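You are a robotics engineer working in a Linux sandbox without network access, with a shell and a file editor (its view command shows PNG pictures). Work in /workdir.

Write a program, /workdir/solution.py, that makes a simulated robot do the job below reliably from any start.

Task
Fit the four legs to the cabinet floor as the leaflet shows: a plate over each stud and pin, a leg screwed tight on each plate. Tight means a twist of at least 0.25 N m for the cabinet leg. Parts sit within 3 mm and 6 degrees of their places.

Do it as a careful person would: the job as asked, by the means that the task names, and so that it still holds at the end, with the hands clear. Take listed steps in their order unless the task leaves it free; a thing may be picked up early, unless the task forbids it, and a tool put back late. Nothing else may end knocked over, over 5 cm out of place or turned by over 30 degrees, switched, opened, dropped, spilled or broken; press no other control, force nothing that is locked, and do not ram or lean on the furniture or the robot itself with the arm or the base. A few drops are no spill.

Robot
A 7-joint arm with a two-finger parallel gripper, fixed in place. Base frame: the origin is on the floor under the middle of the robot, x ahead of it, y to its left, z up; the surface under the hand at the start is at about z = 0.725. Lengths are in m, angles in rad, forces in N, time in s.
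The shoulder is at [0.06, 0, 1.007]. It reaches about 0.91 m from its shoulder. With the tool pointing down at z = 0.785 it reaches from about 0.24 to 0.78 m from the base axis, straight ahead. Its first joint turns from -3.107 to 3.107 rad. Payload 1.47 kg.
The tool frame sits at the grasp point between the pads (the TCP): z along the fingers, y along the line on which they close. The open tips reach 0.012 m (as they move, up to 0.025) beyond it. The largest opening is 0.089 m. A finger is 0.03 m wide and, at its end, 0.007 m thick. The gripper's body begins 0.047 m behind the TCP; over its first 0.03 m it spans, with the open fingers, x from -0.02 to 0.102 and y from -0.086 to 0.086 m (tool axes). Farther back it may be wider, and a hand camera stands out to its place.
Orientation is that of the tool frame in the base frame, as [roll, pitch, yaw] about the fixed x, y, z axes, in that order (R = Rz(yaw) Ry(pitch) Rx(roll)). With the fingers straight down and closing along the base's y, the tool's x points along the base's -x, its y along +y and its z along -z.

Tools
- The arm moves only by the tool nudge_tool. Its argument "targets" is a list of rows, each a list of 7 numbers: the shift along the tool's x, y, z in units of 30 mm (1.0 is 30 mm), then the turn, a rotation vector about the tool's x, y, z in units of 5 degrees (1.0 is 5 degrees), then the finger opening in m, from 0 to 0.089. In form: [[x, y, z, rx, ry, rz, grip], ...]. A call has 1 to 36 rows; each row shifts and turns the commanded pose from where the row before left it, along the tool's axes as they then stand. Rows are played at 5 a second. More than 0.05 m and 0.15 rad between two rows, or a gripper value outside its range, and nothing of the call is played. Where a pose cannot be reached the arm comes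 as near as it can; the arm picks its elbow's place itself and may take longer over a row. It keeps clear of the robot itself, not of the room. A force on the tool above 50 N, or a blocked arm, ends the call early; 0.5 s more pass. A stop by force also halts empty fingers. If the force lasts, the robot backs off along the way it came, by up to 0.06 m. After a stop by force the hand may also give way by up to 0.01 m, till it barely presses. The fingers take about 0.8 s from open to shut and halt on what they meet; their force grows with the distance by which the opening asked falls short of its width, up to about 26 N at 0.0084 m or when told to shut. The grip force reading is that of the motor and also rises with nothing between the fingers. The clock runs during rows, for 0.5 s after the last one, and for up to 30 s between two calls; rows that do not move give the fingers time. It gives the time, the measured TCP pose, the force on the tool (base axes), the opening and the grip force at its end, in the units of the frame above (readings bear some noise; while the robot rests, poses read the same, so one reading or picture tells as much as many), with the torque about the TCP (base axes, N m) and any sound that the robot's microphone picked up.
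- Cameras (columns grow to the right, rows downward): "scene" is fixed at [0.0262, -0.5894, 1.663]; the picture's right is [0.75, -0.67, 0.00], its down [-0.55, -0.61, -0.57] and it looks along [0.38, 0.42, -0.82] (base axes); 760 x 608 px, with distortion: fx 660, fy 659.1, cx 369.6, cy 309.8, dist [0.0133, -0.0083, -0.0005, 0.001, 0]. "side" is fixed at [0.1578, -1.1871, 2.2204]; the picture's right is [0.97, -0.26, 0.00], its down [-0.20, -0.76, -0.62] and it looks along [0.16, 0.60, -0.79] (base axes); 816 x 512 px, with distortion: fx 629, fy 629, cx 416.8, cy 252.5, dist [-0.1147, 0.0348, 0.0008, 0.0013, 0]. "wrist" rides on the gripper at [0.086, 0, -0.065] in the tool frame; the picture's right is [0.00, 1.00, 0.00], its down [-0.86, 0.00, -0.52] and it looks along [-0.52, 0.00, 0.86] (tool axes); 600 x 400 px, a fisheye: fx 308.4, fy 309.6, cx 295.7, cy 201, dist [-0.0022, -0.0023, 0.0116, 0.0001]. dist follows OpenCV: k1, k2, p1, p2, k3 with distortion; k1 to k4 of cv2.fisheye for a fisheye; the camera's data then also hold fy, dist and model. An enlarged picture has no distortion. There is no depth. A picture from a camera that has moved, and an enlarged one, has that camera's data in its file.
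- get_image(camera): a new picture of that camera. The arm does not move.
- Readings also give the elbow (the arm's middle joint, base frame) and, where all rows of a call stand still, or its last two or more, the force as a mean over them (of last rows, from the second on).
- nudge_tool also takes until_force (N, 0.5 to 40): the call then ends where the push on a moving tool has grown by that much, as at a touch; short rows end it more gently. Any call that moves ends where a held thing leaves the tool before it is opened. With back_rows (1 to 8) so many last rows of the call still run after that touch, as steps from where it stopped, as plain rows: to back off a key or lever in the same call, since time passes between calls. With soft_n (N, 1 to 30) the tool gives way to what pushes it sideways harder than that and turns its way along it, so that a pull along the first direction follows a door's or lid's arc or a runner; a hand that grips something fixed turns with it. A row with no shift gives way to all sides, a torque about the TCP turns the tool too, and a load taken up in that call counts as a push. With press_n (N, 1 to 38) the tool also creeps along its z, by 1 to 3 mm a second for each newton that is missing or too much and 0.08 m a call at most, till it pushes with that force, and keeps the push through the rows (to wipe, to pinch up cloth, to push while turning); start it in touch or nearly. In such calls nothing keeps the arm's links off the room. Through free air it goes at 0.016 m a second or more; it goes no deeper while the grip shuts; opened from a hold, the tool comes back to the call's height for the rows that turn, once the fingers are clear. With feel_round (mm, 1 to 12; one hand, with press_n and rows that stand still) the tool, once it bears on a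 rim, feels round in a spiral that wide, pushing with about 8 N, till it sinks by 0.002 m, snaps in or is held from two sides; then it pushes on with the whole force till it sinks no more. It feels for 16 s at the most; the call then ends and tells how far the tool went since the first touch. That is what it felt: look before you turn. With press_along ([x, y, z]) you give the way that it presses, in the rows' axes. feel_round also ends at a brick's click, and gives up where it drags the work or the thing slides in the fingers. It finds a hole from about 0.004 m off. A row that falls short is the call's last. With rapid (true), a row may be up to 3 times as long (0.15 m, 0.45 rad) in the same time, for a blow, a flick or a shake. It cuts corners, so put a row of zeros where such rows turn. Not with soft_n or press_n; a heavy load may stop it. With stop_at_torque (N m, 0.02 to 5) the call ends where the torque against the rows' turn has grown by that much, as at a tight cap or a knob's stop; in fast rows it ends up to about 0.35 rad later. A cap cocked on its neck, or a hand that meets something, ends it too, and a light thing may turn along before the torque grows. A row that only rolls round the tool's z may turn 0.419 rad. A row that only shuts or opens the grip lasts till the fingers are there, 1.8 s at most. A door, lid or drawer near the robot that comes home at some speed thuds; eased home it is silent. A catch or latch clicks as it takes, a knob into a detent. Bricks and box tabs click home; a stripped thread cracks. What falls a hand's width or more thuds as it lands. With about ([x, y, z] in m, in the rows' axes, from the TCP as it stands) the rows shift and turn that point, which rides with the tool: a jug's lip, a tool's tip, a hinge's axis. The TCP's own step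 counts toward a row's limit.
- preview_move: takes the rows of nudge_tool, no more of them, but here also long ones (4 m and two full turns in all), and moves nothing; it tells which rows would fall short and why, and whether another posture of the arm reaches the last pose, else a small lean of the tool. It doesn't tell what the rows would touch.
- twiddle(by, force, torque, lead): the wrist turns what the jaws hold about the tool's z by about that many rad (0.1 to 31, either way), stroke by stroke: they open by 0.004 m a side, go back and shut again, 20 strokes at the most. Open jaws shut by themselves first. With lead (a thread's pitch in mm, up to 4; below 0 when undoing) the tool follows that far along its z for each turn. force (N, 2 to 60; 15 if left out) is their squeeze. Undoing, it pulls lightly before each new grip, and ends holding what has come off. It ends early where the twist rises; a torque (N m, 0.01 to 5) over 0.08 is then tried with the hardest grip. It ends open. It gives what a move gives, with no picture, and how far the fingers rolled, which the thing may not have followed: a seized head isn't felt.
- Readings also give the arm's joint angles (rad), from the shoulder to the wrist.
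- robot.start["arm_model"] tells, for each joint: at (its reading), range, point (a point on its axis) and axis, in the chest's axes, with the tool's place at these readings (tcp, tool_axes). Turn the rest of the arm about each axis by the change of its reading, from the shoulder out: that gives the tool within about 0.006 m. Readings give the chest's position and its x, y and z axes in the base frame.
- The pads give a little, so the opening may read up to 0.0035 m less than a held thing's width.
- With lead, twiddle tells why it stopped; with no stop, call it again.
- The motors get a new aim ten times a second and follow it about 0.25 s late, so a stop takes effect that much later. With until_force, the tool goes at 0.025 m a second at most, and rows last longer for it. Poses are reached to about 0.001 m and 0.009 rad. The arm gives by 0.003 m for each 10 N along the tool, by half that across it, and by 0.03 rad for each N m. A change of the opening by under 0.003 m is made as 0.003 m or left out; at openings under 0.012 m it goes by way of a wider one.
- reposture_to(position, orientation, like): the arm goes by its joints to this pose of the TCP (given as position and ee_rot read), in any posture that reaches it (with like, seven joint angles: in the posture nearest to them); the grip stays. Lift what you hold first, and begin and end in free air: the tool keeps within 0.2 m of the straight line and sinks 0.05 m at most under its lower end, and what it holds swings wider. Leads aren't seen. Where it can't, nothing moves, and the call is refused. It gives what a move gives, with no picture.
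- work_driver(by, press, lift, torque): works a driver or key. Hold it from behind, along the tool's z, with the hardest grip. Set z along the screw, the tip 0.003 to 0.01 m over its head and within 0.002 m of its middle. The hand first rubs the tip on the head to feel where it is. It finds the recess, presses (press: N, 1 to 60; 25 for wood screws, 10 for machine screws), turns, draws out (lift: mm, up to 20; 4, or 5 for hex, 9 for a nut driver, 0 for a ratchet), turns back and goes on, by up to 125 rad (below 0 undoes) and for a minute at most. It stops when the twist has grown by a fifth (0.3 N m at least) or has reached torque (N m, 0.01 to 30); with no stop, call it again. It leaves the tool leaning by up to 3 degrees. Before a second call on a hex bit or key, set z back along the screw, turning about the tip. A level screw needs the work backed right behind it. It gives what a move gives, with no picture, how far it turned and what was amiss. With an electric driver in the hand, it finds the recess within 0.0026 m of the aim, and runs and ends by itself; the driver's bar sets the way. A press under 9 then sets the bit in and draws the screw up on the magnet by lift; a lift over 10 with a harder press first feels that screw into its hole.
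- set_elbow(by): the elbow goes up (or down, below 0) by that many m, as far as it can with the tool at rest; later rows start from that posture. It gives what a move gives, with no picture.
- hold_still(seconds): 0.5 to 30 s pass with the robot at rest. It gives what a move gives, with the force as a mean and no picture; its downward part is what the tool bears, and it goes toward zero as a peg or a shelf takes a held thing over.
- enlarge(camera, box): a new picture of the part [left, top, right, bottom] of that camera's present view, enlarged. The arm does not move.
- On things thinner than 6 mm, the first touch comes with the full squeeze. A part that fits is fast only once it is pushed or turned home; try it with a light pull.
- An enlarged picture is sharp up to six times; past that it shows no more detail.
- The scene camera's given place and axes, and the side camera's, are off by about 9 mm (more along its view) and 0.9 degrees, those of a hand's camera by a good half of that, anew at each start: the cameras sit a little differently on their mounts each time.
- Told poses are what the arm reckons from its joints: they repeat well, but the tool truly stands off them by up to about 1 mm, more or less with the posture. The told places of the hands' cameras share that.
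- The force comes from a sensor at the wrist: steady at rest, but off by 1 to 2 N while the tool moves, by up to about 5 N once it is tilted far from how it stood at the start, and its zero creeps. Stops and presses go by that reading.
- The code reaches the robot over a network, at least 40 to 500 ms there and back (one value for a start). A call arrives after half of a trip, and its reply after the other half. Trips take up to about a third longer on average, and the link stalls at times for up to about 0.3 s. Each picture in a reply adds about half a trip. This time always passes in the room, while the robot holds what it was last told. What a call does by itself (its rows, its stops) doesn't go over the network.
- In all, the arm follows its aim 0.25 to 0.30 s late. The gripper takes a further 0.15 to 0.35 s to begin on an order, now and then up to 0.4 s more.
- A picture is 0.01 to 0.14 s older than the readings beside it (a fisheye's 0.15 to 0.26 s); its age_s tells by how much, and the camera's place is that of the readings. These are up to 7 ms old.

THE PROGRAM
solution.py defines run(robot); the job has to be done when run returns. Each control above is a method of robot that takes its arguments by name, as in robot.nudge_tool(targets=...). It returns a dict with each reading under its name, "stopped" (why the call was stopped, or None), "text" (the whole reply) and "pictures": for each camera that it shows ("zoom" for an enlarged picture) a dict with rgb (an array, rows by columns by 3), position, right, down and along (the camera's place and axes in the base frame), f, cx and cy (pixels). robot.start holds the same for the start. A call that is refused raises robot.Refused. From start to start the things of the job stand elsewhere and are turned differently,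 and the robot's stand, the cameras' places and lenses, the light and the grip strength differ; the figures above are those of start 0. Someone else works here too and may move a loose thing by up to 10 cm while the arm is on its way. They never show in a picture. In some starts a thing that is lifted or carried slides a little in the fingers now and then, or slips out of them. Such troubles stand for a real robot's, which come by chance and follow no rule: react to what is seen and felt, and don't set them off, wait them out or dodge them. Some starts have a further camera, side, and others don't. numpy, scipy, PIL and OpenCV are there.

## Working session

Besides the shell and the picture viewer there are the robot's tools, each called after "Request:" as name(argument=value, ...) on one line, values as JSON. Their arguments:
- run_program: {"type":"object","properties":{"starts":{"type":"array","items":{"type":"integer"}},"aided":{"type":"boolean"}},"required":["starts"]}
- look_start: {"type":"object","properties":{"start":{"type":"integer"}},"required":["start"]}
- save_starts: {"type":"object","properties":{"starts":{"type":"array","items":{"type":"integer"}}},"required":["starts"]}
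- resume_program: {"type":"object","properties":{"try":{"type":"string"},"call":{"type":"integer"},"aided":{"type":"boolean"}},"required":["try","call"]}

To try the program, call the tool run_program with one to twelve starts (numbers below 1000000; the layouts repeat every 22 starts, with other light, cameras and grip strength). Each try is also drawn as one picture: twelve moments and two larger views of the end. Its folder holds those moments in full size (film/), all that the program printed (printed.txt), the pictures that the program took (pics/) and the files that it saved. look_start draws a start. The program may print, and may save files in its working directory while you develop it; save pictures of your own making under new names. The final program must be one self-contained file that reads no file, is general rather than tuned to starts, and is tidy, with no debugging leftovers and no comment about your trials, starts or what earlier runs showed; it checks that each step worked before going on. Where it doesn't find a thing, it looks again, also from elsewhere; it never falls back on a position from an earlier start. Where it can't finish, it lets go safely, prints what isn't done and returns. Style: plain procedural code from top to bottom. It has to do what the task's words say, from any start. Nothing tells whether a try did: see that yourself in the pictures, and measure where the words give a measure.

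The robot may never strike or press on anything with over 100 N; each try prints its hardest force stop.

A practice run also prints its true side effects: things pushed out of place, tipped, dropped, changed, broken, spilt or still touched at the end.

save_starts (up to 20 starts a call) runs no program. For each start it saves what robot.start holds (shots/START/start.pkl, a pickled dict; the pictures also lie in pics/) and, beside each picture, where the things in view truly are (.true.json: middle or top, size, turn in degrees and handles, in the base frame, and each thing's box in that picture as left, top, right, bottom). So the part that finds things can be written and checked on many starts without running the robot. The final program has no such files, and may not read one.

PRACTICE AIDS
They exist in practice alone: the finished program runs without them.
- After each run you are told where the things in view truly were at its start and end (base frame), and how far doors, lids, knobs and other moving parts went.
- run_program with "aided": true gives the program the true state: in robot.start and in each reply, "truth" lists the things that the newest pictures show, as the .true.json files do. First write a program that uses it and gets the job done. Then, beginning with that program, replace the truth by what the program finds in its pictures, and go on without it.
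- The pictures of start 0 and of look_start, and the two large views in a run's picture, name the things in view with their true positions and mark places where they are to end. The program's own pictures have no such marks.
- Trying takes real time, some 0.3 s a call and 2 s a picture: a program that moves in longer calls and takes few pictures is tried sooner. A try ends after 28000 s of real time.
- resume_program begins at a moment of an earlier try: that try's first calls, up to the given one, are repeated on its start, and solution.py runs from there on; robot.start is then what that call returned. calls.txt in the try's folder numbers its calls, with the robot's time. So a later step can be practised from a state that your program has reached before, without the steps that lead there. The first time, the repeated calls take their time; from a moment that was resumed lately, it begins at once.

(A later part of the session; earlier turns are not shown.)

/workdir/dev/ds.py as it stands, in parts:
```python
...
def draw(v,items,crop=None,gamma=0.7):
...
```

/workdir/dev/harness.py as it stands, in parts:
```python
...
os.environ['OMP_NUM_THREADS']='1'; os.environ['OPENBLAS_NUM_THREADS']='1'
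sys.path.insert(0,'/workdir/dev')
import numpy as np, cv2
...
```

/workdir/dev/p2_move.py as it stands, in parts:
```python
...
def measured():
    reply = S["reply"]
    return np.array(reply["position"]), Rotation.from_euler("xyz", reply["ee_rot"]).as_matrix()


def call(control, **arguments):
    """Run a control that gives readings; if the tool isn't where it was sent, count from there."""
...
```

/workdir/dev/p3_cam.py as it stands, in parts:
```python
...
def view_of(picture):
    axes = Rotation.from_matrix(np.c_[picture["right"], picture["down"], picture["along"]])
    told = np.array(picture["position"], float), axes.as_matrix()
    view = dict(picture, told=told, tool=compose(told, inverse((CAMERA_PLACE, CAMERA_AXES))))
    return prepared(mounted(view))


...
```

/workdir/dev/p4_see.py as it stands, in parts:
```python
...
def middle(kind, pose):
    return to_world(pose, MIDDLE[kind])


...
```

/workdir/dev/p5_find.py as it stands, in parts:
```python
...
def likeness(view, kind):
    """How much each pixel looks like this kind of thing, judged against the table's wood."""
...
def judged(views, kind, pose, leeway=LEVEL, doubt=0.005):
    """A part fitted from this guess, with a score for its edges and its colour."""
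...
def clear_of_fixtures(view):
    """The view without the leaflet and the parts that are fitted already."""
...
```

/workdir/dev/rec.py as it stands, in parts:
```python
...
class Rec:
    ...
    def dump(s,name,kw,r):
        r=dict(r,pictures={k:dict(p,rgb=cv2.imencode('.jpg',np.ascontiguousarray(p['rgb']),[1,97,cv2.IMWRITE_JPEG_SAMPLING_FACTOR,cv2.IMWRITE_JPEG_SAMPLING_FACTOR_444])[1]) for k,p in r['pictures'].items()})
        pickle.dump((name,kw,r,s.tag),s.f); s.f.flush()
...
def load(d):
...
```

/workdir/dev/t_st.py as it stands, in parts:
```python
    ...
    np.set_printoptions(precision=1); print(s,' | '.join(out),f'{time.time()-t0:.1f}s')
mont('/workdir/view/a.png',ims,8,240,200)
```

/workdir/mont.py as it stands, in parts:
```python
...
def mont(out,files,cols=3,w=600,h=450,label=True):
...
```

```bash
cd /workdir; grep -h "twiddle" runs/008_start{0,5,6,12}/notes.txt | cut -c1-400 | head -30; python - <<'E'
import sys; sys.path.insert(0,'dev')
from rec import load
L=load('runs/008_start5')
k=0
for n,kw,r,t in L:
    if n=='twiddle':
        print(r['text']); k+=1
        if k==3: break
E
```

```text
  #191 twiddle by=31,force=25,torque=0.4,lead=1.5 t=496.1 p=[0.4079, 0.2003, 0.8516] F=[-0.2, 0.3, -0.1] o=0.0728 q=[0.2, -0.0, 0.3, 2.5, 0.0, 0.7, 2.6]  ['fingers rolled: 19.373', 'strokes: 7'] (103s)
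  #192 twiddle by=31,force=25,torque=0.4,lead=1.5 t=534.8 p=[0.4076, 0.1999, 0.8508] F=[0.1, 0.5, 0.0] o=0.0724 q=[0.2, -0.0, 0.3, 2.5, 0.0, 0.7, 1.3] the twist at the wrist rose to the torque asked for ['fingers rolled: 5.393', 'strokes: 4'] (54s)
  #193 twiddle by=31,force=25,torque=0.4,lead=1.5 t=548.5 p=[0.4066, 0.1996, 0.8508] F=[-0.4, 0.3, -0.5] o=0.0737 q=[0.2, -0.0, 0.3, 2.5, 0.0, 0.7, 1.3] the twist at the wrist rose to the torque asked for ['fingers rolled: 0.0', 'strokes: 2'] (20s)
  #349 twiddle by=31,force=25,torque=0.4,lead=1.5 t=942.4 p=[0.4073, -0.1806, 0.8493] F=[0.0, 1.0, -0.2] o=0.0733 q=[-0.4, -0.1, -0.1, 2.5, -0.0, 0.7, 2.8]  ['fingers rolled: 19.722', 'strokes: 7'] (94s)
  #350 twiddle by=31,force=25,torque=0.4,lead=1.5 t=981.8 p=[0.4075, -0.1798, 0.8486] F=[0.0, 1.1, -0.2] o=0.0733 q=[-0.3, -0.1, -0.2, 2.5, -0.0, 0.7, 1.1] the twist at the wrist rose to the torque asked for ['fingers rolled: 5.219', 'strokes: 4'] (56s)
  #351 twiddle by=31,force=25,torque=0.4,lead=1.5 t=994.9 p=[0.4066, -0.1796, 0.8488] F=[-0.2, 1.1, -0.4] o=0.0719 q=[-0.3, -0.1, -0.2, 2.5, -0.0, 0.7, 1.1] the twist at the wrist rose to the torque asked for ['fingers rolled: 0.0', 'strokes: 2'] (26s)
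  #402 twiddle by=31,force=25,torque=0.4,lead=1.5 t=1177.4 p=[0.5519, 0.2, 0.8525] F=[0.1, 0.7, -0.2] o=0.0733 q=[0.7, 0.4, -0.4, 2.0, 0.2, 0.9, 3.1]  ['fingers rolled: 17.802', 'strokes: 7'] (108s)
  #403 twiddle by=31,force=25,torque=0.4,lead=1.5 t=1226.8 p=[0.5518, 0.2, 0.8521] F=[0.3, 0.5, -0.5] o=0.0733 q=[0.3, 0.3, 0.1, 2.0, -0.0, 0.8, 0.4] the twist at the wrist rose to the torque asked for ['fingers rolled: 7.295', 'strokes: 5'] (84s)
  #404 twiddle by=31,force=25,torque=0.4,lead=1.5 t=1239.8 p=[0.5522, 0.2, 0.852] F=[-0.1, 0.6, -0.5] o=0.0728 q=[0.3, 0.3, 0.1, 2.0, -0.0, 0.8, 0.4] the twist at the wrist rose to the torque asked for ['fingers rolled: 0.0', 'strokes: 2'] (28s)
  #441 twiddle by=31,force=25,torque=0.4,lead=1.5 t=1378.7 p=[0.5507, -0.1807, 0.8517] F=[-0.3, 0.7, -0.2] o=0.0728 q=[0.1, 0.4, -0.5, 2.0, 0.2, 0.9, 2.7]  ['fingers rolled: 17.279', 'strokes: 7'] (162s)
  #442 twiddle by=31,force=25,torque=0.4,lead=1.5 t=1429.4 p=[0.5504, -0.1816, 0.8513] F=[-0.4, 0.8, -0.2] o=0.0724 q=[-0.1, 0.3, -0.3, 2.0, 0.1, 0.9, 0.2] the twist at the wrist rose to the torque asked for ['fingers rolled: 7.714', 'strokes: 5'] (115s)
  #443 twiddle by=31,force=25,torque=0.4,lead=1.5 t=1444.0 p=[0.5499, -0.1817, 0.8515] F=[0.0, 0.8, -0.3] o=0.0733 q=[-0.1, 0.3, -0.3, 2.0, 0.1, 0.9, 0.6] the twist at the wrist rose to the torque asked for ['fingers rolled: 0.349', 'strokes: 2'] (31s)
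  #159 twiddle by=31,force=25,torque=0.4,lead=1.5 t=433.3 p=[0.4938, -0.2848, 0.8525] F=[-0.5, 0.6, 0.6] o=0.0733 q=[-0.0, 0.4, -0.6, 2.0, 0.2, 0.9, 2.6]  ['fingers rolled: 18.326', 'strokes: 7'] (86s)
  #160 twiddle by=31,force=25,torque=0.4,lead=1.5 t=481.1 p=[0.4943, -0.2851, 0.8516] F=[-0.4, 0.4, 0.1] o=0.0728 q=[-0.3, 0.3, -0.3, 2.0, 0.1, 0.8, 0.3] the twist at the wrist rose to the torque asked for ['fingers rolled: 6.842', 'strokes: 5'] (61s)
  #161 twiddle by=31,force=25,torque=0.4,lead=1.5 t=494.8 p=[0.4944, -0.2854, 0.8518] F=[-0.3, 0.5, 0.3] o=0.0728 q=[-0.3, 0.3, -0.3, 2.0, 0.1, 0.8, 0.3] the twist at the wrist rose to the torque asked for ['fingers rolled: 0.0', 'strokes: 2'] (21s)
  #214 twiddle by=31,force=25,torque=0.4,lead=1.5 t=673.9 p=[0.6379, -0.281, 0.8508] F=[-0.2, 0.5, 0.5] o=0.0736 q=[-0.0, 0.8, -0.7, 1.3, 0.5, 1.2, 2.8]  ['fingers rolled: 20.071', 'strokes: 7'] (101s)
  #215 twiddle by=31,force=25,torque=0.4,lead=1.5 t=712.6 p=[0.6377, -0.2809, 0.8516] F=[0.0, 0.4, 0.8] o=0.0733 q=[-0.2, 0.7, -0.3, 1.4, 0.2, 1.1, 1.0] the twist at the wrist rose to the torque asked for ['fingers rolled: 4.939', 'strokes: 4'] (70s)
  #216 twiddle by=31,force=25,torque=0.4,lead=1.5 t=726.5 p=[0.6375, -0.2804, 0.8514] F=[0.1, 0.3, 0.7] o=0.0736 q=[-0.2, 0.7, -0.3, 1.4, 0.2, 1.1, 1.0] the twist at the wrist rose to the torque asked for ['fingers rolled: 0.0', 'strokes: 2'] (28s)
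  #253 twiddle by=31,force=25,torque=0.4,lead=1.5 t=870.4 p=[0.4843, 0.0961, 0.8574] F=[-0.2, 0.2, 0.5] o=0.072 q=[0.2, 0.0, 0.0, 2.3, -0.0, 0.8, 2.7]  ['fingers rolled: 17.453', 'strokes: 7'] (117s)
  #254 twiddle by=31,force=25,torque=0.4,lead=1.5 t=922.5 p=[0.4847, 0.0957, 0.855] F=[0.0, -0.1, 0.6] o=0.0723 q=[0.1, 0.0, 0.1, 2.3, -0.0, 0.8, 0.2] the twist at the wrist rose to the torque asked for ['fingers rolled: 7.47', 'strokes: 5'] (74s)
  #255 twiddle by=31,force=25,torque=0.4,lead=1.5 t=937.1 p=[0.4853, 0.0952, 0.8541] F=[0.0, 0.1, 0.8] o=0.0733 q=[0.1, 0.1, 0.1, 2.3, -0.0, 0.7, 0.5] the twist at the wrist rose to the torque asked for ['fingers rolled: 0.105', 'strokes: 2'] (28s)
  #328 twiddle by=31,force=25,torque=0.4,lead=1.5 t=1160.2 p=[0.6271, 0.0989, 0.8521] F=[-0.1, 0.1, 0.6] o=0.0736 q=[0.6, 0.5, -0.5, 1.7, 0.3, 0.9, 3.0]  ['fingers rolled: 17.977', 'strokes: 7'] (120s)
  #329 twiddle by=31,force=25,torque=0.4,lead=1.5 t=1210.4 p=[0.6275, 0.0993, 0.8513] F=[-0.3, 0.1, 0.6] o=0.0733 q=[0.2, 0.5, 0.0, 1.8, -0.0, 0.9, 0.2] the twist at the wrist rose to the torque asked for ['fingers rolled: 7.191', 'strokes: 5'] (109s)
  #330 twiddle by=31,force=25,torque=0.4,lead=1.5 t=1228.8 p=[0.627, 0.0984, 0.8512] F=[-0.3, 0.3, 0.4] o=0.0723 q=[0.5, 0.5, -0.3, 1.7, 0.2, 0.9, 2.1] the twist at the wrist rose to the torque asked for ['fingers rolled: 1.449', 'strokes: 3'] (45s)
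  #167 twiddle by=31,force=25,torque=0.4,lead=1.5 t=387.5 p=[0.5782, 0.1946, 0.8527] F=[-0.4, -0.2, -0.3] o=0.0727 q=[1.1, 0.5, -0.8, 1.8, 0.5, 1.0, 3.1]  ['fingers rolled: 17.977', 'strokes: 7'] (91s)
  #168 twiddle by=31,force=25,torque=0.4,lead=1.5 t=439.1 p=[0.5791, 0.1932, 0.8521] F=[-0.3, -0.1, -0.4] o=0.0732 q=[0.6, 0.4, -0.2, 1.8, 0.1, 0.9, 0.4] the twist at the wrist rose to the torque asked for ['fingers rolled: 7.47', 'strokes: 5'] (68s)
  #169 twiddle by=31,force=25,torque=0.4,lead=1.5 t=452.3 p=[0.5791, 0.1935, 0.8521] F=[-0.3, -0.2, -0.2] o=0.0732 q=[0.6, 0.4, -0.2, 1.8, 0.1, 0.9, 0.4] the twist at the wrist rose to the torque asked for ['fingers rolled: 0.0', 'strokes: 2'] (19s)
  #222 twiddle by=31,force=25,torque=0.4,lead=1.5 t=603.2 p=[0.5951, -0.1861, 0.8515] F=[-0.2, 0.0, -0.1] o=0.0732 q=[0.1, 0.5, -0.5, 1.8, 0.3, 0.9, 2.7]  ['fingers rolled: 16.581', 'strokes: 6'] (87s)
  #223 twiddle by=31,force=25,torque=0.4,lead=1.5 t=655.4 p=[0.5949, -0.1857, 0.85] F=[0.1, -0.3, -0.3] o=0.0732 q=[-0.1, 0.5, -0.3, 1.8, 0.2, 0.9, 1.1] the twist at the wrist rose to the torque asked for ['fingers rolled: 8.535', 'strokes: 5'] (85s)
  #224 twiddle by=31,force=25,torque=0.4,lead=1.5 t=668.9 p=[0.5945, -0.1859, 0.85] F=[-0.2, -0.1, 0.0] o=0.0727 q=[-0.1, 0.5, -0.3, 1.8, 0.2, 0.9, 1.1] the twist at the wrist rose to the torque asked for ['fingers rolled: 0.0', 'strokes: 2'] (27s)
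time_s: 433.3
position: [0.4938, -0.2848, 0.8525]
ee_rot: [3.14, -0.007, 2.913]
wrist_force: [-0.5, 0.6, 0.6]
mean force: [-0.64, 0.37, 0.34]
wrist_torque: [-0.09, -0.08, -0.02]
opening: 0.0733
grip_force: 0.0
joint angles: [-0.049, 0.358, -0.571, 1.991, 0.25, 0.867, 2.616]
elbow: [0.2022, -0.0349, 1.2659]
chest position: [-0.0, -0.0001, 1.007]
chest axes: [[1.0, 0.0, 0.0], [0.0, 1.0, 0.0], [0.0, 0.0, 1.0]]
fingers rolled: 18.326
strokes: 7
time_s: 481.1
position: [0.4943, -0.2851, 0.8516]
ee_rot: [-3.142, 0.0, -0.977]
wrist_force: [-0.4, 0.4, 0.1]
mean force: [-0.24, 0.56, 0.2]
wrist_torque: [-0.06, -0.06, -0.02]
opening: 0.0728
grip_force: 0.0
joint angles: [-0.298, 0.316, -0.3, 2.002, 0.124, 0.84, 0.309]
elbow: [0.1879, -0.056, 1.2701]
chest position: [-0.0, -0.0001, 1.007]
chest axes: [[1.0, 0.0, 0.0], [0.0, 1.0, 0.0], [0.0, 0.0, 1.0]]
fingers rolled: 6.842
strokes: 5
stopped: the twist at the wrist rose to the torque asked for
time_s: 494.8
position: [0.4944, -0.2854, 0.8518]
ee_rot: [-3.141, 0.0, -0.99]
wrist_force: [-0.3, 0.5, 0.3]
mean force: [-0.25, 0.7, 0.34]
wrist_torque: [-0.07, -0.05, -0.02]
opening: 0.0728
grip_force: 0.1
joint angles: [-0.297, 0.318, -0.302, 2.0, 0.124, 0.841, 0.321]
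elbow: [0.1879, -0.056, 1.2701]
chest position: [-0.0, -0.0001, 1.007]
chest axes: [[1.0, 0.0, 0.0], [0.0, 1.0, 0.0], [0.0, 0.0, 1.0]]
fingers rolled: 0.0
strokes: 2
stopped: the twist at the wrist rose to the torque asked for
```

```bash
cd /workdir; cat > dev/pick.py <<'E'
import sys; sys.path.insert(0,'/workdir/dev'); sys.path.insert(0,'/workdir')
from rec import load; from mont import mont; import cv2
# usage: pick.py RUN cols w start:n start:n ...
run=sys.argv[1]; cols=int(sys.argv[2]); w=int(sys.argv[3]); ims=[]; cache={}
for a in sys.argv[4:]:
    s,n=a.split(':'); 
    if s not in cache: cache={s:load(f'/workdir/runs/{run}_start{s}')}
    for k in n.split(','):
        r=cache[s][int(k)][2]
        im=list(r['pictures'].values())[0]['rgb'][...,::-1].copy(); cv2.putText(im,f'{s}:{k}',(5,30),0,1.0,(0,255,255),2); ims.append(im)
mont('/workdir/view/a.png',ims,cols,w,int(w*0.75))
E
python dev/pick.py 008 3 560 1:157,328,342,409 7:179,204,393 8:221,498; cat mont.py; grep -A3 "#156\|#408 " runs/008_start1/notes.txt | cut -c1-200; sed -n '/#494/,/#525/p' runs/008_start8/notes.txt | grep get_image
```

```text
import sys,cv2,numpy as np
def mont(out,files,cols=3,w=600,h=450,label=True):
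    ims=[]
    for f in files:
        im=cv2.imread(f) if isinstance(f,str) else f
        s=min(w/im.shape[1],h/im.shape[0]); im=cv2.resize(im,None,fx=s,fy=s,interpolation=cv2.INTER_AREA if s<1 else cv2.INTER_CUBIC)
        c=np.zeros((h,w,3),np.uint8); c[:im.shape[0],:im.shape[1]]=im[:h,:w]
        if label and isinstance(f,str): cv2.putText(c,f.split('/')[-1][:-4],(4,14),0,0.5,(0,255,255),1)
        ims.append(c)
    while len(ims)%cols: ims.append(ims[0]*0)
    cv2.imwrite(out,np.vstack([np.hstack(ims[i:i+cols]) for i in range(0,len(ims),cols)]))
if __name__=='__main__':
    mont(sys.argv[1],sys.argv[5:],int(sys.argv[2]),int(sys.argv[3]),int(sys.argv[4]))
  #156 nudge_t target=8 t=290.0 p=[0.3941, 0.3412, 0.9097] F=[0.0, 0.0, -0.5] o=0.0736 q=[0.6, 0.1, 0.2, 2.1, -0.0, 0.9, -2.3]   (2s)
  #157 get_image  (1s)
[157 424s] look_at_part None found 0.15 cpu0.1
[157 424s] PRINT a leg isn't where it was; looking again
--
  #408 nudge_t target=2 t=832.9 p=[0.573, -0.2173, 0.8844] F=[0.0, 0.1, -1.3] o=0.0496 q=[-0.3, 0.4, -0.1, 1.8, 0.0, 1.0, 0.4]   (3s)
  #409 enlarge box=[144, 98, 421, 375] (1s)
[409 1148s] look_in_hand True [-1.6  0.1 93.7] x[-100.    -0.1    1.3] z[  -1.3   -0.4 -100. ] found 0.17 reading [-0.   0.4  0.3] cpu1.7
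[409 1148s] PRINT the leg didn't go over the stud; looking again
  #500 get_image  (1s)
  #502 get_image  (1s)
  #504 get_image  (1s)
  #506 get_image  (1s)
  #509 get_image  (1s)
  #511 get_image  (1s)
  #513 get_image  (1s)
  #515 get_image  (1s)
  #517 get_image  (1s)
  #519 get_image  (1s)
  #522 get_image  (1s)
  #525 get_image  (1s)Traceback (most recent call last):
  File "/workdir/dev/pick.py", line 10, in <module>
    im=list(r['pictures'].values())[0]['rgb'][...,::-1].copy(); cv2.putText(im,f'{s}:{k}',(5,30),0,1.0,(0,255,255),2); ims.append(im)
       ~~~~~~~~~~~~~~~~~~~~~~~~~~~~^^^
IndexError: list index out of range
```

```bash
cd /workdir; python dev/pick.py 008 3 560 1:157,328,342,409 7:179,204,393 8:221,502
```

```text
(no output)
```

View /workdir/view/a.png

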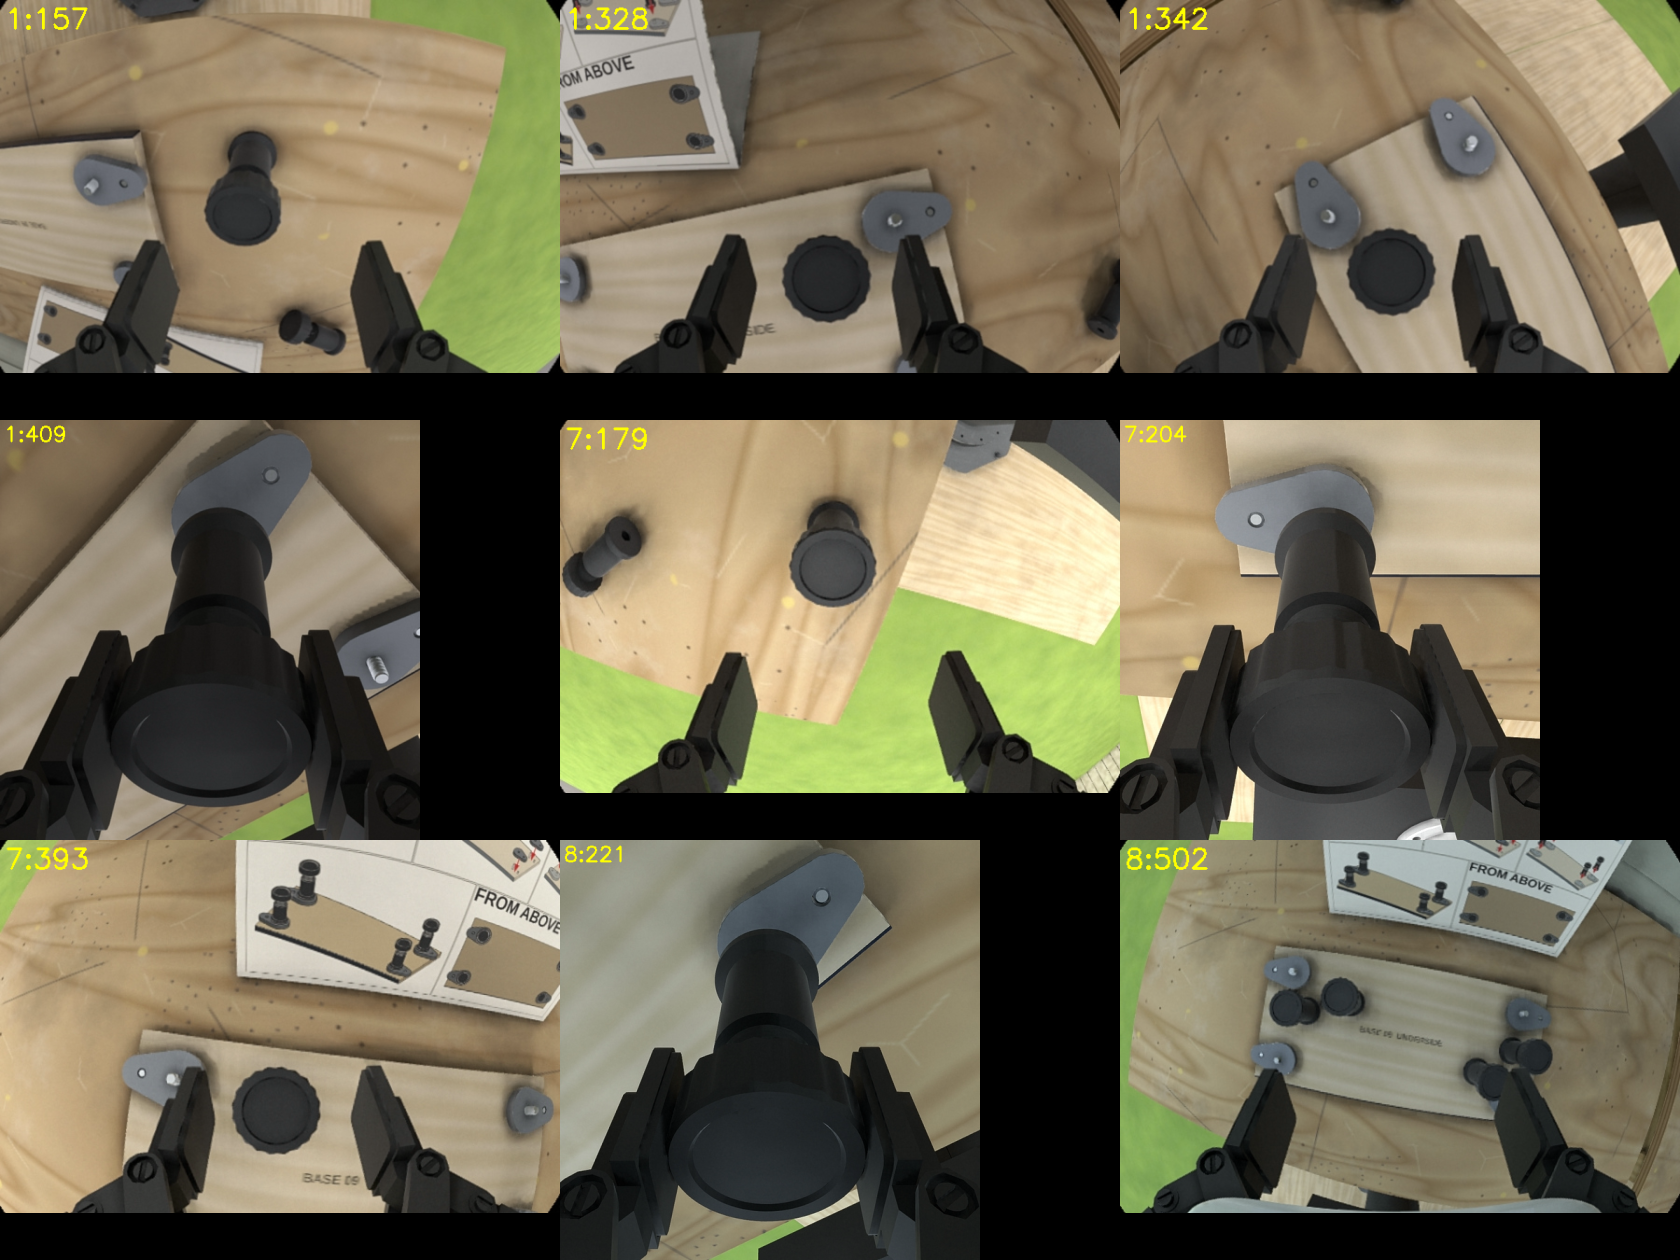

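```bash
cd /workdir; cat >> dev/ds.py <<'E'

import pickle
class Run:
    """Replay of a harness run: state and views at any call."""
    def __init__(s,d):
        if '/' not in d: d='/workdir/runs/'+d
        s.L=load(d); s.states=[]
        with open(d+'/states.pkl','rb') as f:
            while True:
                try: s.states.append(pickle.load(f))
                except (EOFError,pickle.UnpicklingError): break
        s.notes=open(d+'/notes.txt').read()
    def at(s,n):
        import copy
        st=[x for x in s.states if x[0]<n] or s.states[:1]
        S.clear(); S.update(copy.deepcopy(st[-1][1]))
        S['reply']=[r for _,_,r,_ in s.L[:n+1] if 'position' in r][-1]; S['aim']=measured()
    def view(s,n):
        S['reply']=[r for _,_,r,_ in s.L[:n+1] if 'position' in r][-1]
        return view_of(list(s.L[n][2]['pictures'].values())[0])
    def pics(s,lo,hi): return [i for i in range(lo,hi+1) if s.L[i][2]['pictures'] and s.L[i][0]=='get_image']
def part_str(p): return p and f"{p['kind']} {np.round(middle(p['kind'],p['pose'])*1000)} ax{np.round(p['pose'][1][:,0 if p['kind']=='plate' else 2]*100)} s{p.get('score',0):.2f}"
E
cat > /tmp/t.py <<'E'
import sys; sys.path.insert(0,'/workdir/dev')
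from ds import *
R=Run('008_start7'); R.at(179); v=clear_of_fixtures(R.view(179))
part=[p for p in S['loose'] if p['pose'][1][2,2]>0.9][0]; print(part_str(part))
seen=judged([v],'leg',part['pose'],doubt=0.006); print(part_str(seen))
ims=[draw(v,[('leg',seen['pose'])]),cv2.cvtColor(np.uint8(255*likeness(v,'leg')),8),cv2.cvtColor(np.uint8(255*likeness(v,'plate')),8)]
print(S['wood'], v['tint'][160,290], v['shade'][160,290], v['tint'][160,200],v['shade'][160,200])
R=Run('008_start8'); R.at(502); v=clear_of_fixtures(R.view(502))
ims+=[draw(v,[]),cv2.cvtColor(np.uint8(255*likeness(v,'leg')*v['free']),8),cv2.cvtColor(np.uint8(255*likeness(v,'plate')),8)]
mont('/workdir/view/a.png',ims,3,600,400)
E
export OMP_NUM_THREADS=1 OPENBLAS_NUM_THREADS=1; python /tmp/t.py
```

```text
leg [314. 374. 775.] ax[  0.   0. 100.] s1.00
leg [321. 360. 775.] ax[  0.  -0. 100.] s0.63
0.4249654824556572 -0.0007777257 4.4105587 0.39876398 5.2350183
```

View /workdir/view/a.png

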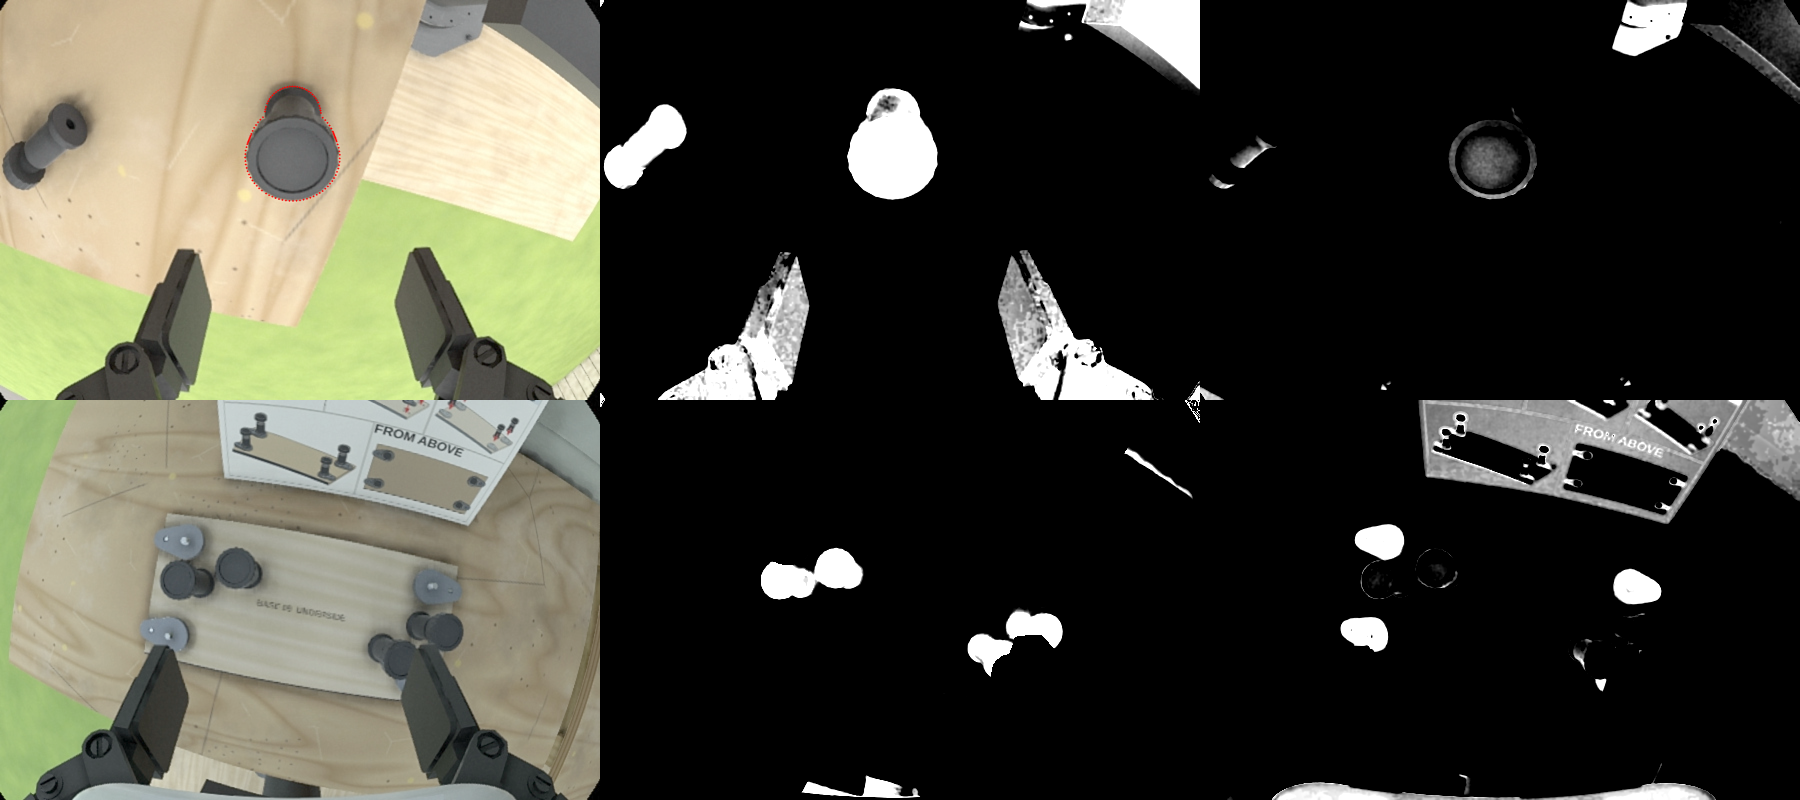

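```bash
cd /workdir; p(){ echo "== $1 $2"; sed -n "/#$2 /,/#$3 /p" runs/008_start$1/notes.txt | cut -c1-230; }; p 2 144 151; p 6 229 237; p 4 466 503
```

```text
== 2 144
  #144 nudge_t target=23 t=253.6 p=[0.7226, -0.3623, 0.8433] F=[0.1, -1.4, 0.0] o=0.0774 q=[-0.2, 1.0, -0.4, 1.0, 0.1, 0.9, 0.8]   (6s)
  #145 get_image  (1s)
[145 386s] look_at_part plate [ 719.2 -349.8  731. ] ax[-32.4  94.6   0. ] s0.81 found 0.85 cpu0.1
  #146 nudge_t target=2 t=255.3 p=[0.7249, -0.3633, 0.8135] F=[-0.1, -1.5, 0.5] o=0.0774 q=[-0.2, 1.1, -0.4, 0.9, 0.1, 0.9, 0.8]   (1s)
  #147 nudge_t target=10,until_=7 t=258.1 p=[0.7246, -0.3634, 0.7661] F=[0.0, -1.5, 0.1] o=0.0774 q=[-0.2, 1.2, -0.4, 0.9, 0.1, 0.8, 0.8]   (4s)
[147 391s] lower left 0.5 xy [ 0.8 -0.2] F[0.0, -1.5, 0.1] cpu0.0
  #148 nudge_t target=5,until_=7 t=259.9 p=[0.724, -0.3631, 0.7545] F=[0.2, -1.4, 0.2] o=0.0774 q=[-0.2, 1.2, -0.4, 1.0, 0.1, 0.8, 0.8]   (2s)
[148 393s] lower left 0.9 xy [ 1.1 -0.2] F[0.2, -1.4, 0.2] cpu0.0
  #149 nudge_t target=2 t=262.1 p=[0.7269, -0.3646, 0.7622] F=[0.1, -1.3, 7.4] o=0.0 q=[-0.2, 1.2, -0.4, 0.9, 0.1, 0.8, 0.8]   (4s)
  #150 nudge_t target=2 t=264.5 p=[0.7267, -0.3646, 0.7623] F=[0.1, -1.5, -0.1] o=0.0784 q=[-0.2, 1.2, -0.4, 0.9, 0.1, 0.8, 0.8]   (3s)
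[150 399s] PRINT the fingers missed the plate; looking again
[150 399s] > get_clear
  #151 nudge_t target=6 t=266.6 p=[0.7244, -0.3643, 0.9032] F=[0.3, -1.3, 0.1] o=0.0784 q=[-0.3, 1.0, -0.4, 0.8, 0.1, 1.1, 0.8]   (1s)
== 6 229
  #229 nudge_t target=11 t=676.7 p=[0.5356, -0.4442, 0.849] F=[-0.2, 0.3, -0.2] o=0.0727 q=[-0.2, 0.6, -0.5, 1.8, -0.2, 0.5, 1.0]   (4s)
  #230 set_elb by=0.2 t=677.9 p=[0.5366, -0.4438, 0.8493] F=[-0.1, 0.0, -0.7] o=0.0727 q=[-0.4, 0.6, -0.3, 1.8, -0.4, 0.5, 1.1]  ['out of reach, approached as far as the arm can: row 1'] (1s)
  #231 get_image  (1s)
[231 969s] look_at_part leg [ 539.2 -485.   748.8] ax[-8.5 99.6  3.6] s0.73 found 0.80 cpu0.1
  #232 nudge_t target=2 t=679.3 p=[0.534, -0.4416, 0.8188] F=[0.4, 0.2, -0.3] o=0.0727 q=[-0.4, 0.6, -0.3, 1.8, -0.4, 0.5, 1.2]   (1s)
  #233 nudge_t target=10,until_=7 t=682.0 p=[0.5342, -0.4411, 0.7714] F=[0.2, 0.0, -0.7] o=0.0727 q=[-0.4, 0.7, -0.3, 1.8, -0.4, 0.4, 1.2]   (3s)
[233 973s] lower left -0.5 xy [-1.3 -0.1] F[0.2, 0.0, -0.7] cpu0.0
  #234 nudge_t target=5,until_=7 t=683.6 p=[0.5357, -0.4411, 0.7601] F=[-0.5, 0.3, -0.5] o=0.0727 q=[-0.4, 0.8, -0.4, 1.8, -0.4, 0.3, 1.2]   (2s)
[234 975s] lower left 0.2 xy [-1.  -0.1] F[-0.5, 0.3, -0.5] cpu0.0
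  #235 nudge_t target=2 t=685.7 p=[0.5358, -0.4407, 0.7602] F=[-0.1, 0.2, -0.6] o=0.0 q=[-0.4, 0.8, -0.4, 1.8, -0.4, 0.3, 1.2]   (3s)
  #236 nudge_t target=2 t=687.6 p=[0.5358, -0.4408, 0.7602] F=[0.0, 0.2, -0.4] o=0.0736 q=[-0.4, 0.8, -0.4, 1.8, -0.4, 0.3, 1.2]   (2s)
[236 980s] PRINT the fingers missed the leg; looking again
[236 980s] > get_clear
  #237 nudge_t target=6 t=689.5 p=[0.5356, -0.4411, 0.9101] F=[0.2, -0.2, -0.3] o=0.0736 q=[-0.4, 0.5, -0.3, 1.7, -0.3, 0.6, 1.1]   (2s)
== 4 466
  #466 nudge_t target=2 t=744.6 p=[0.4303, 0.1221, 0.9153] F=[-0.7, 0.4, 0.4] o=0.0493 q=[0.5, -0.2, -0.2, 2.4, -0.1, 0.9, -1.2]   (1s)
[466 1069s] > put_back
[466 1070s] > set_down
  #467 nudge_t target=3 t=746.2 p=[0.4605, 0.1248, 0.8947] F=[-0.8, 0.2, 0.5] o=0.0493 q=[0.5, -0.1, -0.2, 2.3, -0.1, 0.9, -1.2]   (3s)
  #468 enlarge box=[160, 97, 434, 371] (1s)
[468 1073s] look_in_hand True [ 3.6  0.4 91.3] x[-99.8  -1.5   5.4] z[ -5.4  -1.  -99.9] found 0.94 reading [ 0.1 -0.7  0.4] cpu0.1
  #469 nudge_t target=1 t=747.2 p=[0.4602, 0.125, 0.8947] F=[-1.0, 0.3, 0.5] o=0.0493 q=[0.5, -0.1, -0.2, 2.3, -0.1, 0.9, -1.2]   (1s)
  #470 nudge_t target=11,until_=6 t=750.1 p=[0.4603, 0.1253, 0.841] F=[-0.6, 0.1, 0.5] o=0.0493 q=[0.5, 0.0, -0.2, 2.4, -0.1, 0.7, -1.2]   (4s)
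[470 1079s] lower left 0.6 xy [-0.7  1.2] F[-0.6, 0.1, 0.5] cpu0.0
  #471 nudge_t target=12,until_=3 t=752.0 p=[0.4607, 0.1255, 0.8378] F=[-0.9, 0.3, 1.4] o=0.0493 q=[0.5, 0.1, -0.2, 2.4, -0.1, 0.7, -1.2] stopped in row 7: the force on the tool changed by as much as was asked; the commanded pos  
[471 1082s] lower left 8.4 xy [-0.3  1.4] F[-0.9, 0.3, 1.4] cpu0.0
  #472 nudge_t target=2 t=753.4 p=[0.4607, 0.1255, 0.8378] F=[-0.7, 0.2, 1.1] o=0.07 q=[0.5, 0.1, -0.2, 2.4, -0.1, 0.7, -1.2]   (2s)
  #473 nudge_t target=3 t=754.6 p=[0.4596, 0.1252, 0.9279] F=[-0.8, 0.3, 1.2] o=0.07 q=[0.5, -0.1, -0.2, 2.3, -0.1, 1.0, -1.2]   (1s)
  #474 nudge_t target=1 t=755.5 p=[0.4599, 0.1253, 0.9279] F=[-0.8, 0.1, 1.1] o=0.07 q=[0.5, -0.1, -0.2, 2.3, -0.1, 1.0, -1.2]   (1s)
  #475 nudge_t target=2 t=756.9 p=[0.4598, 0.1253, 0.9279] F=[-0.6, 0.1, 1.2] o=0.0888 q=[0.5, -0.1, -0.2, 2.3, -0.1, 1.0, -1.2]   (1s)
  #476 nudge_t target=10 t=759.6 p=[0.3916, 0.3464, 1.0934] F=[-0.5, -0.5, 0.9] o=0.0888 q=[0.6, -0.4, 0.2, 2.3, 0.1, 0.7, -0.1]   (2s)
  #477 nudge_t target=9 t=762.1 p=[0.5232, 0.1278, 1.0954] F=[-0.3, -0.1, 1.1] o=0.0888 q=[0.3, -0.4, 0.0, 2.3, 0.0, 0.7, -0.0]   (2s)
  #478 get_image  (1s)
  #479 nudge_t target=9 t=764.7 p=[0.5226, -0.1282, 1.0958] F=[-0.7, 0.3, 0.7] o=0.0888 q=[-0.1, -0.4, -0.2, 2.3, -0.1, 0.7, 0.1]   (2s)
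  #480 get_image  (1s)
  #481 nudge_t target=9 t=767.3 p=[0.3947, -0.3447, 1.0958] F=[-0.3, 0.4, 1.1] o=0.0888 q=[-0.3, -0.4, -0.4, 2.3, -0.3, 0.7, 0.2]   (2s)
  #482 get_image  (1s)
[482 1102s] survey panel [496.8  -9.8 743. ] rv[-0.   0.  88.1] leaflet [ 740.  -137.5  725. ] rv[0. 0. 0.]
      leg [462.8 123.7 793. ] ax[  0.   0. 100.] s0.80
      leg [ 465.1 -466.6  748.8] ax[ 29.7 -95.4   3.6] s0.67
      leg [ 702.4 -470.9  748.8] ax[ 93.2 -36.1   3.6] s0.62
      leg [605.9 341.2 748.8] ax[-9.2 99.5  3.6] s0.54 cpu6.3
[482 1104s] next_move leg [462.8 123.7 793. ] ax[  0.   0. 100.] s0.80 -> station 0 [431.  182.4 755. ] costs 0.1 0.5 w0.05 o0.074 z[  -0.   -0. -100.] cpu0.9
[482 1104s] > take
  #483 nudge_t target=17 t=779.4 p=[0.4625, 0.1214, 0.9281] F=[-0.8, 0.1, 1.4] o=0.0739 q=[0.2, -0.1, 0.1, 2.3, 0.0, 1.0, 0.3]   (10s)
  #484 get_image  (1s)
[484 1115s] look_at_part leg [460.2 124.2 793. ] ax[ -0.   0. 100.] s0.76 found 0.79 cpu0.1
  #485 nudge_t target=2 t=780.6 p=[0.4595, 0.123, 0.8982] F=[-0.8, 0.2, 1.4] o=0.0739 q=[0.2, -0.1, 0.1, 2.3, 0.0, 0.9, 0.3]   (1s)
  #486 nudge_t target=10,until_=7 t=784.0 p=[0.4602, 0.1225, 0.8501] F=[-0.7, 0.4, 1.3] o=0.0739 q=[0.2, 0.0, 0.1, 2.4, -0.0, 0.7, 0.3]   (3s)
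[486 1119s] lower left 0.6 xy [ 0.  -1.7] F[-0.7, 0.4, 1.3] cpu0.0
  #487 nudge_t target=5,until_=7 t=785.7 p=[0.4602, 0.1247, 0.8382] F=[-0.8, 0.4, 1.1] o=0.0739 q=[0.2, 0.0, 0.1, 2.4, -0.0, 0.7, 0.3]   (2s)
[487 1120s] lower left 0.7 xy [ 0.  -1.2] F[-0.8, 0.4, 1.1] cpu0.0
  #488 nudge_t target=2 t=787.8 p=[0.4602, 0.1247, 0.8383] F=[-0.9, 0.2, 1.3] o=0.0493 q=[0.2, 0.0, 0.1, 2.4, -0.0, 0.7, 0.3]   (4s)
  #489 nudge_t target=3 t=789.0 p=[0.4603, 0.1249, 0.8987] F=[-0.4, 0.2, 0.4] o=0.0493 q=[0.2, -0.1, 0.1, 2.3, 0.0, 0.9, 0.3]   (2s)
[489 1126s] > mount
  #490 nudge_t target=5 t=790.6 p=[0.3727, 0.183, 0.8854] F=[-0.8, 0.0, 0.6] o=0.0493 q=[0.3, -0.3, 0.2, 2.6, 0.1, 0.8, 0.5]   (2s)
  #491 enlarge box=[191, 0, 371, 179] (1s)
[491 1130s] see_seat [428.2 185.6 755. ] rv[-0.   0.  88.4] {'plate': np.float64(0.53), 'station': np.float64(0.6), 'stud': np.float64(0.77)} cpu0.2
  #492 nudge_t target=2 t=792.1 p=[0.4279, 0.1849, 0.8838] F=[-0.7, 0.1, 0.2] o=0.0493 q=[0.2, -0.1, 0.2, 2.4, 0.0, 0.8, 0.5]   (2s)
  #493 enlarge box=[164, 97, 432, 364] (1s)
[493 1135s] look_in_hand True [-0.2  0.2 92. ] x[-100.    -1.     0.5] z[  -0.5   -0.8 -100. ] found 0.14 reading [-0.3 -0.1  0.4] cpu1.9
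  #494 nudge_t target=1 t=795.0 p=[0.4286, 0.1836, 0.8742] F=[-0.7, 0.2, 0.5] o=0.0493 q=[0.2, -0.1, 0.2, 2.4, 0.0, 0.8, 0.5]   (4s)
  #495 nudge_t target=1 t=795.8 p=[0.4285, 0.1837, 0.8685] F=[-1.0, 0.0, 0.2] o=0.0493 q=[0.2, -0.0, 0.2, 2.4, 0.0, 0.8, 0.5]   (1s)
  #496 nudge_t target=1 t=796.7 p=[0.4287, 0.1857, 0.8673] F=[-0.7, 0.1, 0.3] o=0.0493 q=[0.2, -0.0, 0.2, 2.4, 0.0, 0.8, 0.5]   (1s)
  #497 nudge_t target=1 t=797.5 p=[0.4294, 0.1849, 0.8666] F=[-0.7, 0.5, 0.4] o=0.0493 q=[0.2, -0.0, 0.2, 2.4, 0.0, 0.8, 0.5]   (1s)
[497 1143s] centre_over part off [-0.1  0.1 19.6] lag [-0.   0.7 -0.6] cpu0.0
  #498 nudge_t target=18,until_=7 t=800.7 p=[0.4284, 0.1846, 0.8563] F=[-1.1, 0.1, 1.3] o=0.0493 q=[0.2, -0.0, 0.2, 2.4, 0.0, 0.8, 0.5] stopped in row 13: the force on the tool changed by as much as was asked; the commanded po  (6
[498 1148s] lower left 7.3 xy [-1. -1.] F[-1.1, 0.1, 1.3] cpu0.0
  #499 nudge_t target=5 t=802.4 p=[0.4298, 0.1849, 0.8797] F=[0.1, -1.4, -9.2] o=0.0493 q=[0.2, -0.1, 0.2, 2.4, 0.1, 0.8, 0.4]   (5s)
  #500 enlarge box=[161, 100, 433, 372] (1s)
[500 1154s] look_in_hand True [-1.1 -0.6 92.3] x[-100.    -1.6   -0.5] z[   0.5    0.2 -100. ] found 0.68 reading [-0.7 -0.4 -0.5] cpu0.1
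  #501 nudge_t target=2 t=803.6 p=[0.3732, 0.183, 0.8839] F=[0.3, -1.8, -10.0] o=0.0493 q=[0.3, -0.2, 0.2, 2.6, 0.1, 0.8, 0.5]   (4s)
  #502 enlarge box=[187, 0, 368, 180] (1s)
[502 1159s] see_seat None {'plate': np.float64(0.04), 'station': np.float64(0.6), 'stud': np.float64(0.01)} cpu0.1
[502 1159s] PRINT the stud isn't where it was; looking again
[502 1159s] > get_clear
  #503 nudge_t target=2 t=805.0 p=[0.3729, 0.1835, 0.9139] F=[-0.3, -1.4, -10.9] o=0.0493 q=[0.3, -0.3, 0.2, 2.5, 0.1, 0.9, 0.5]   (3s)
```

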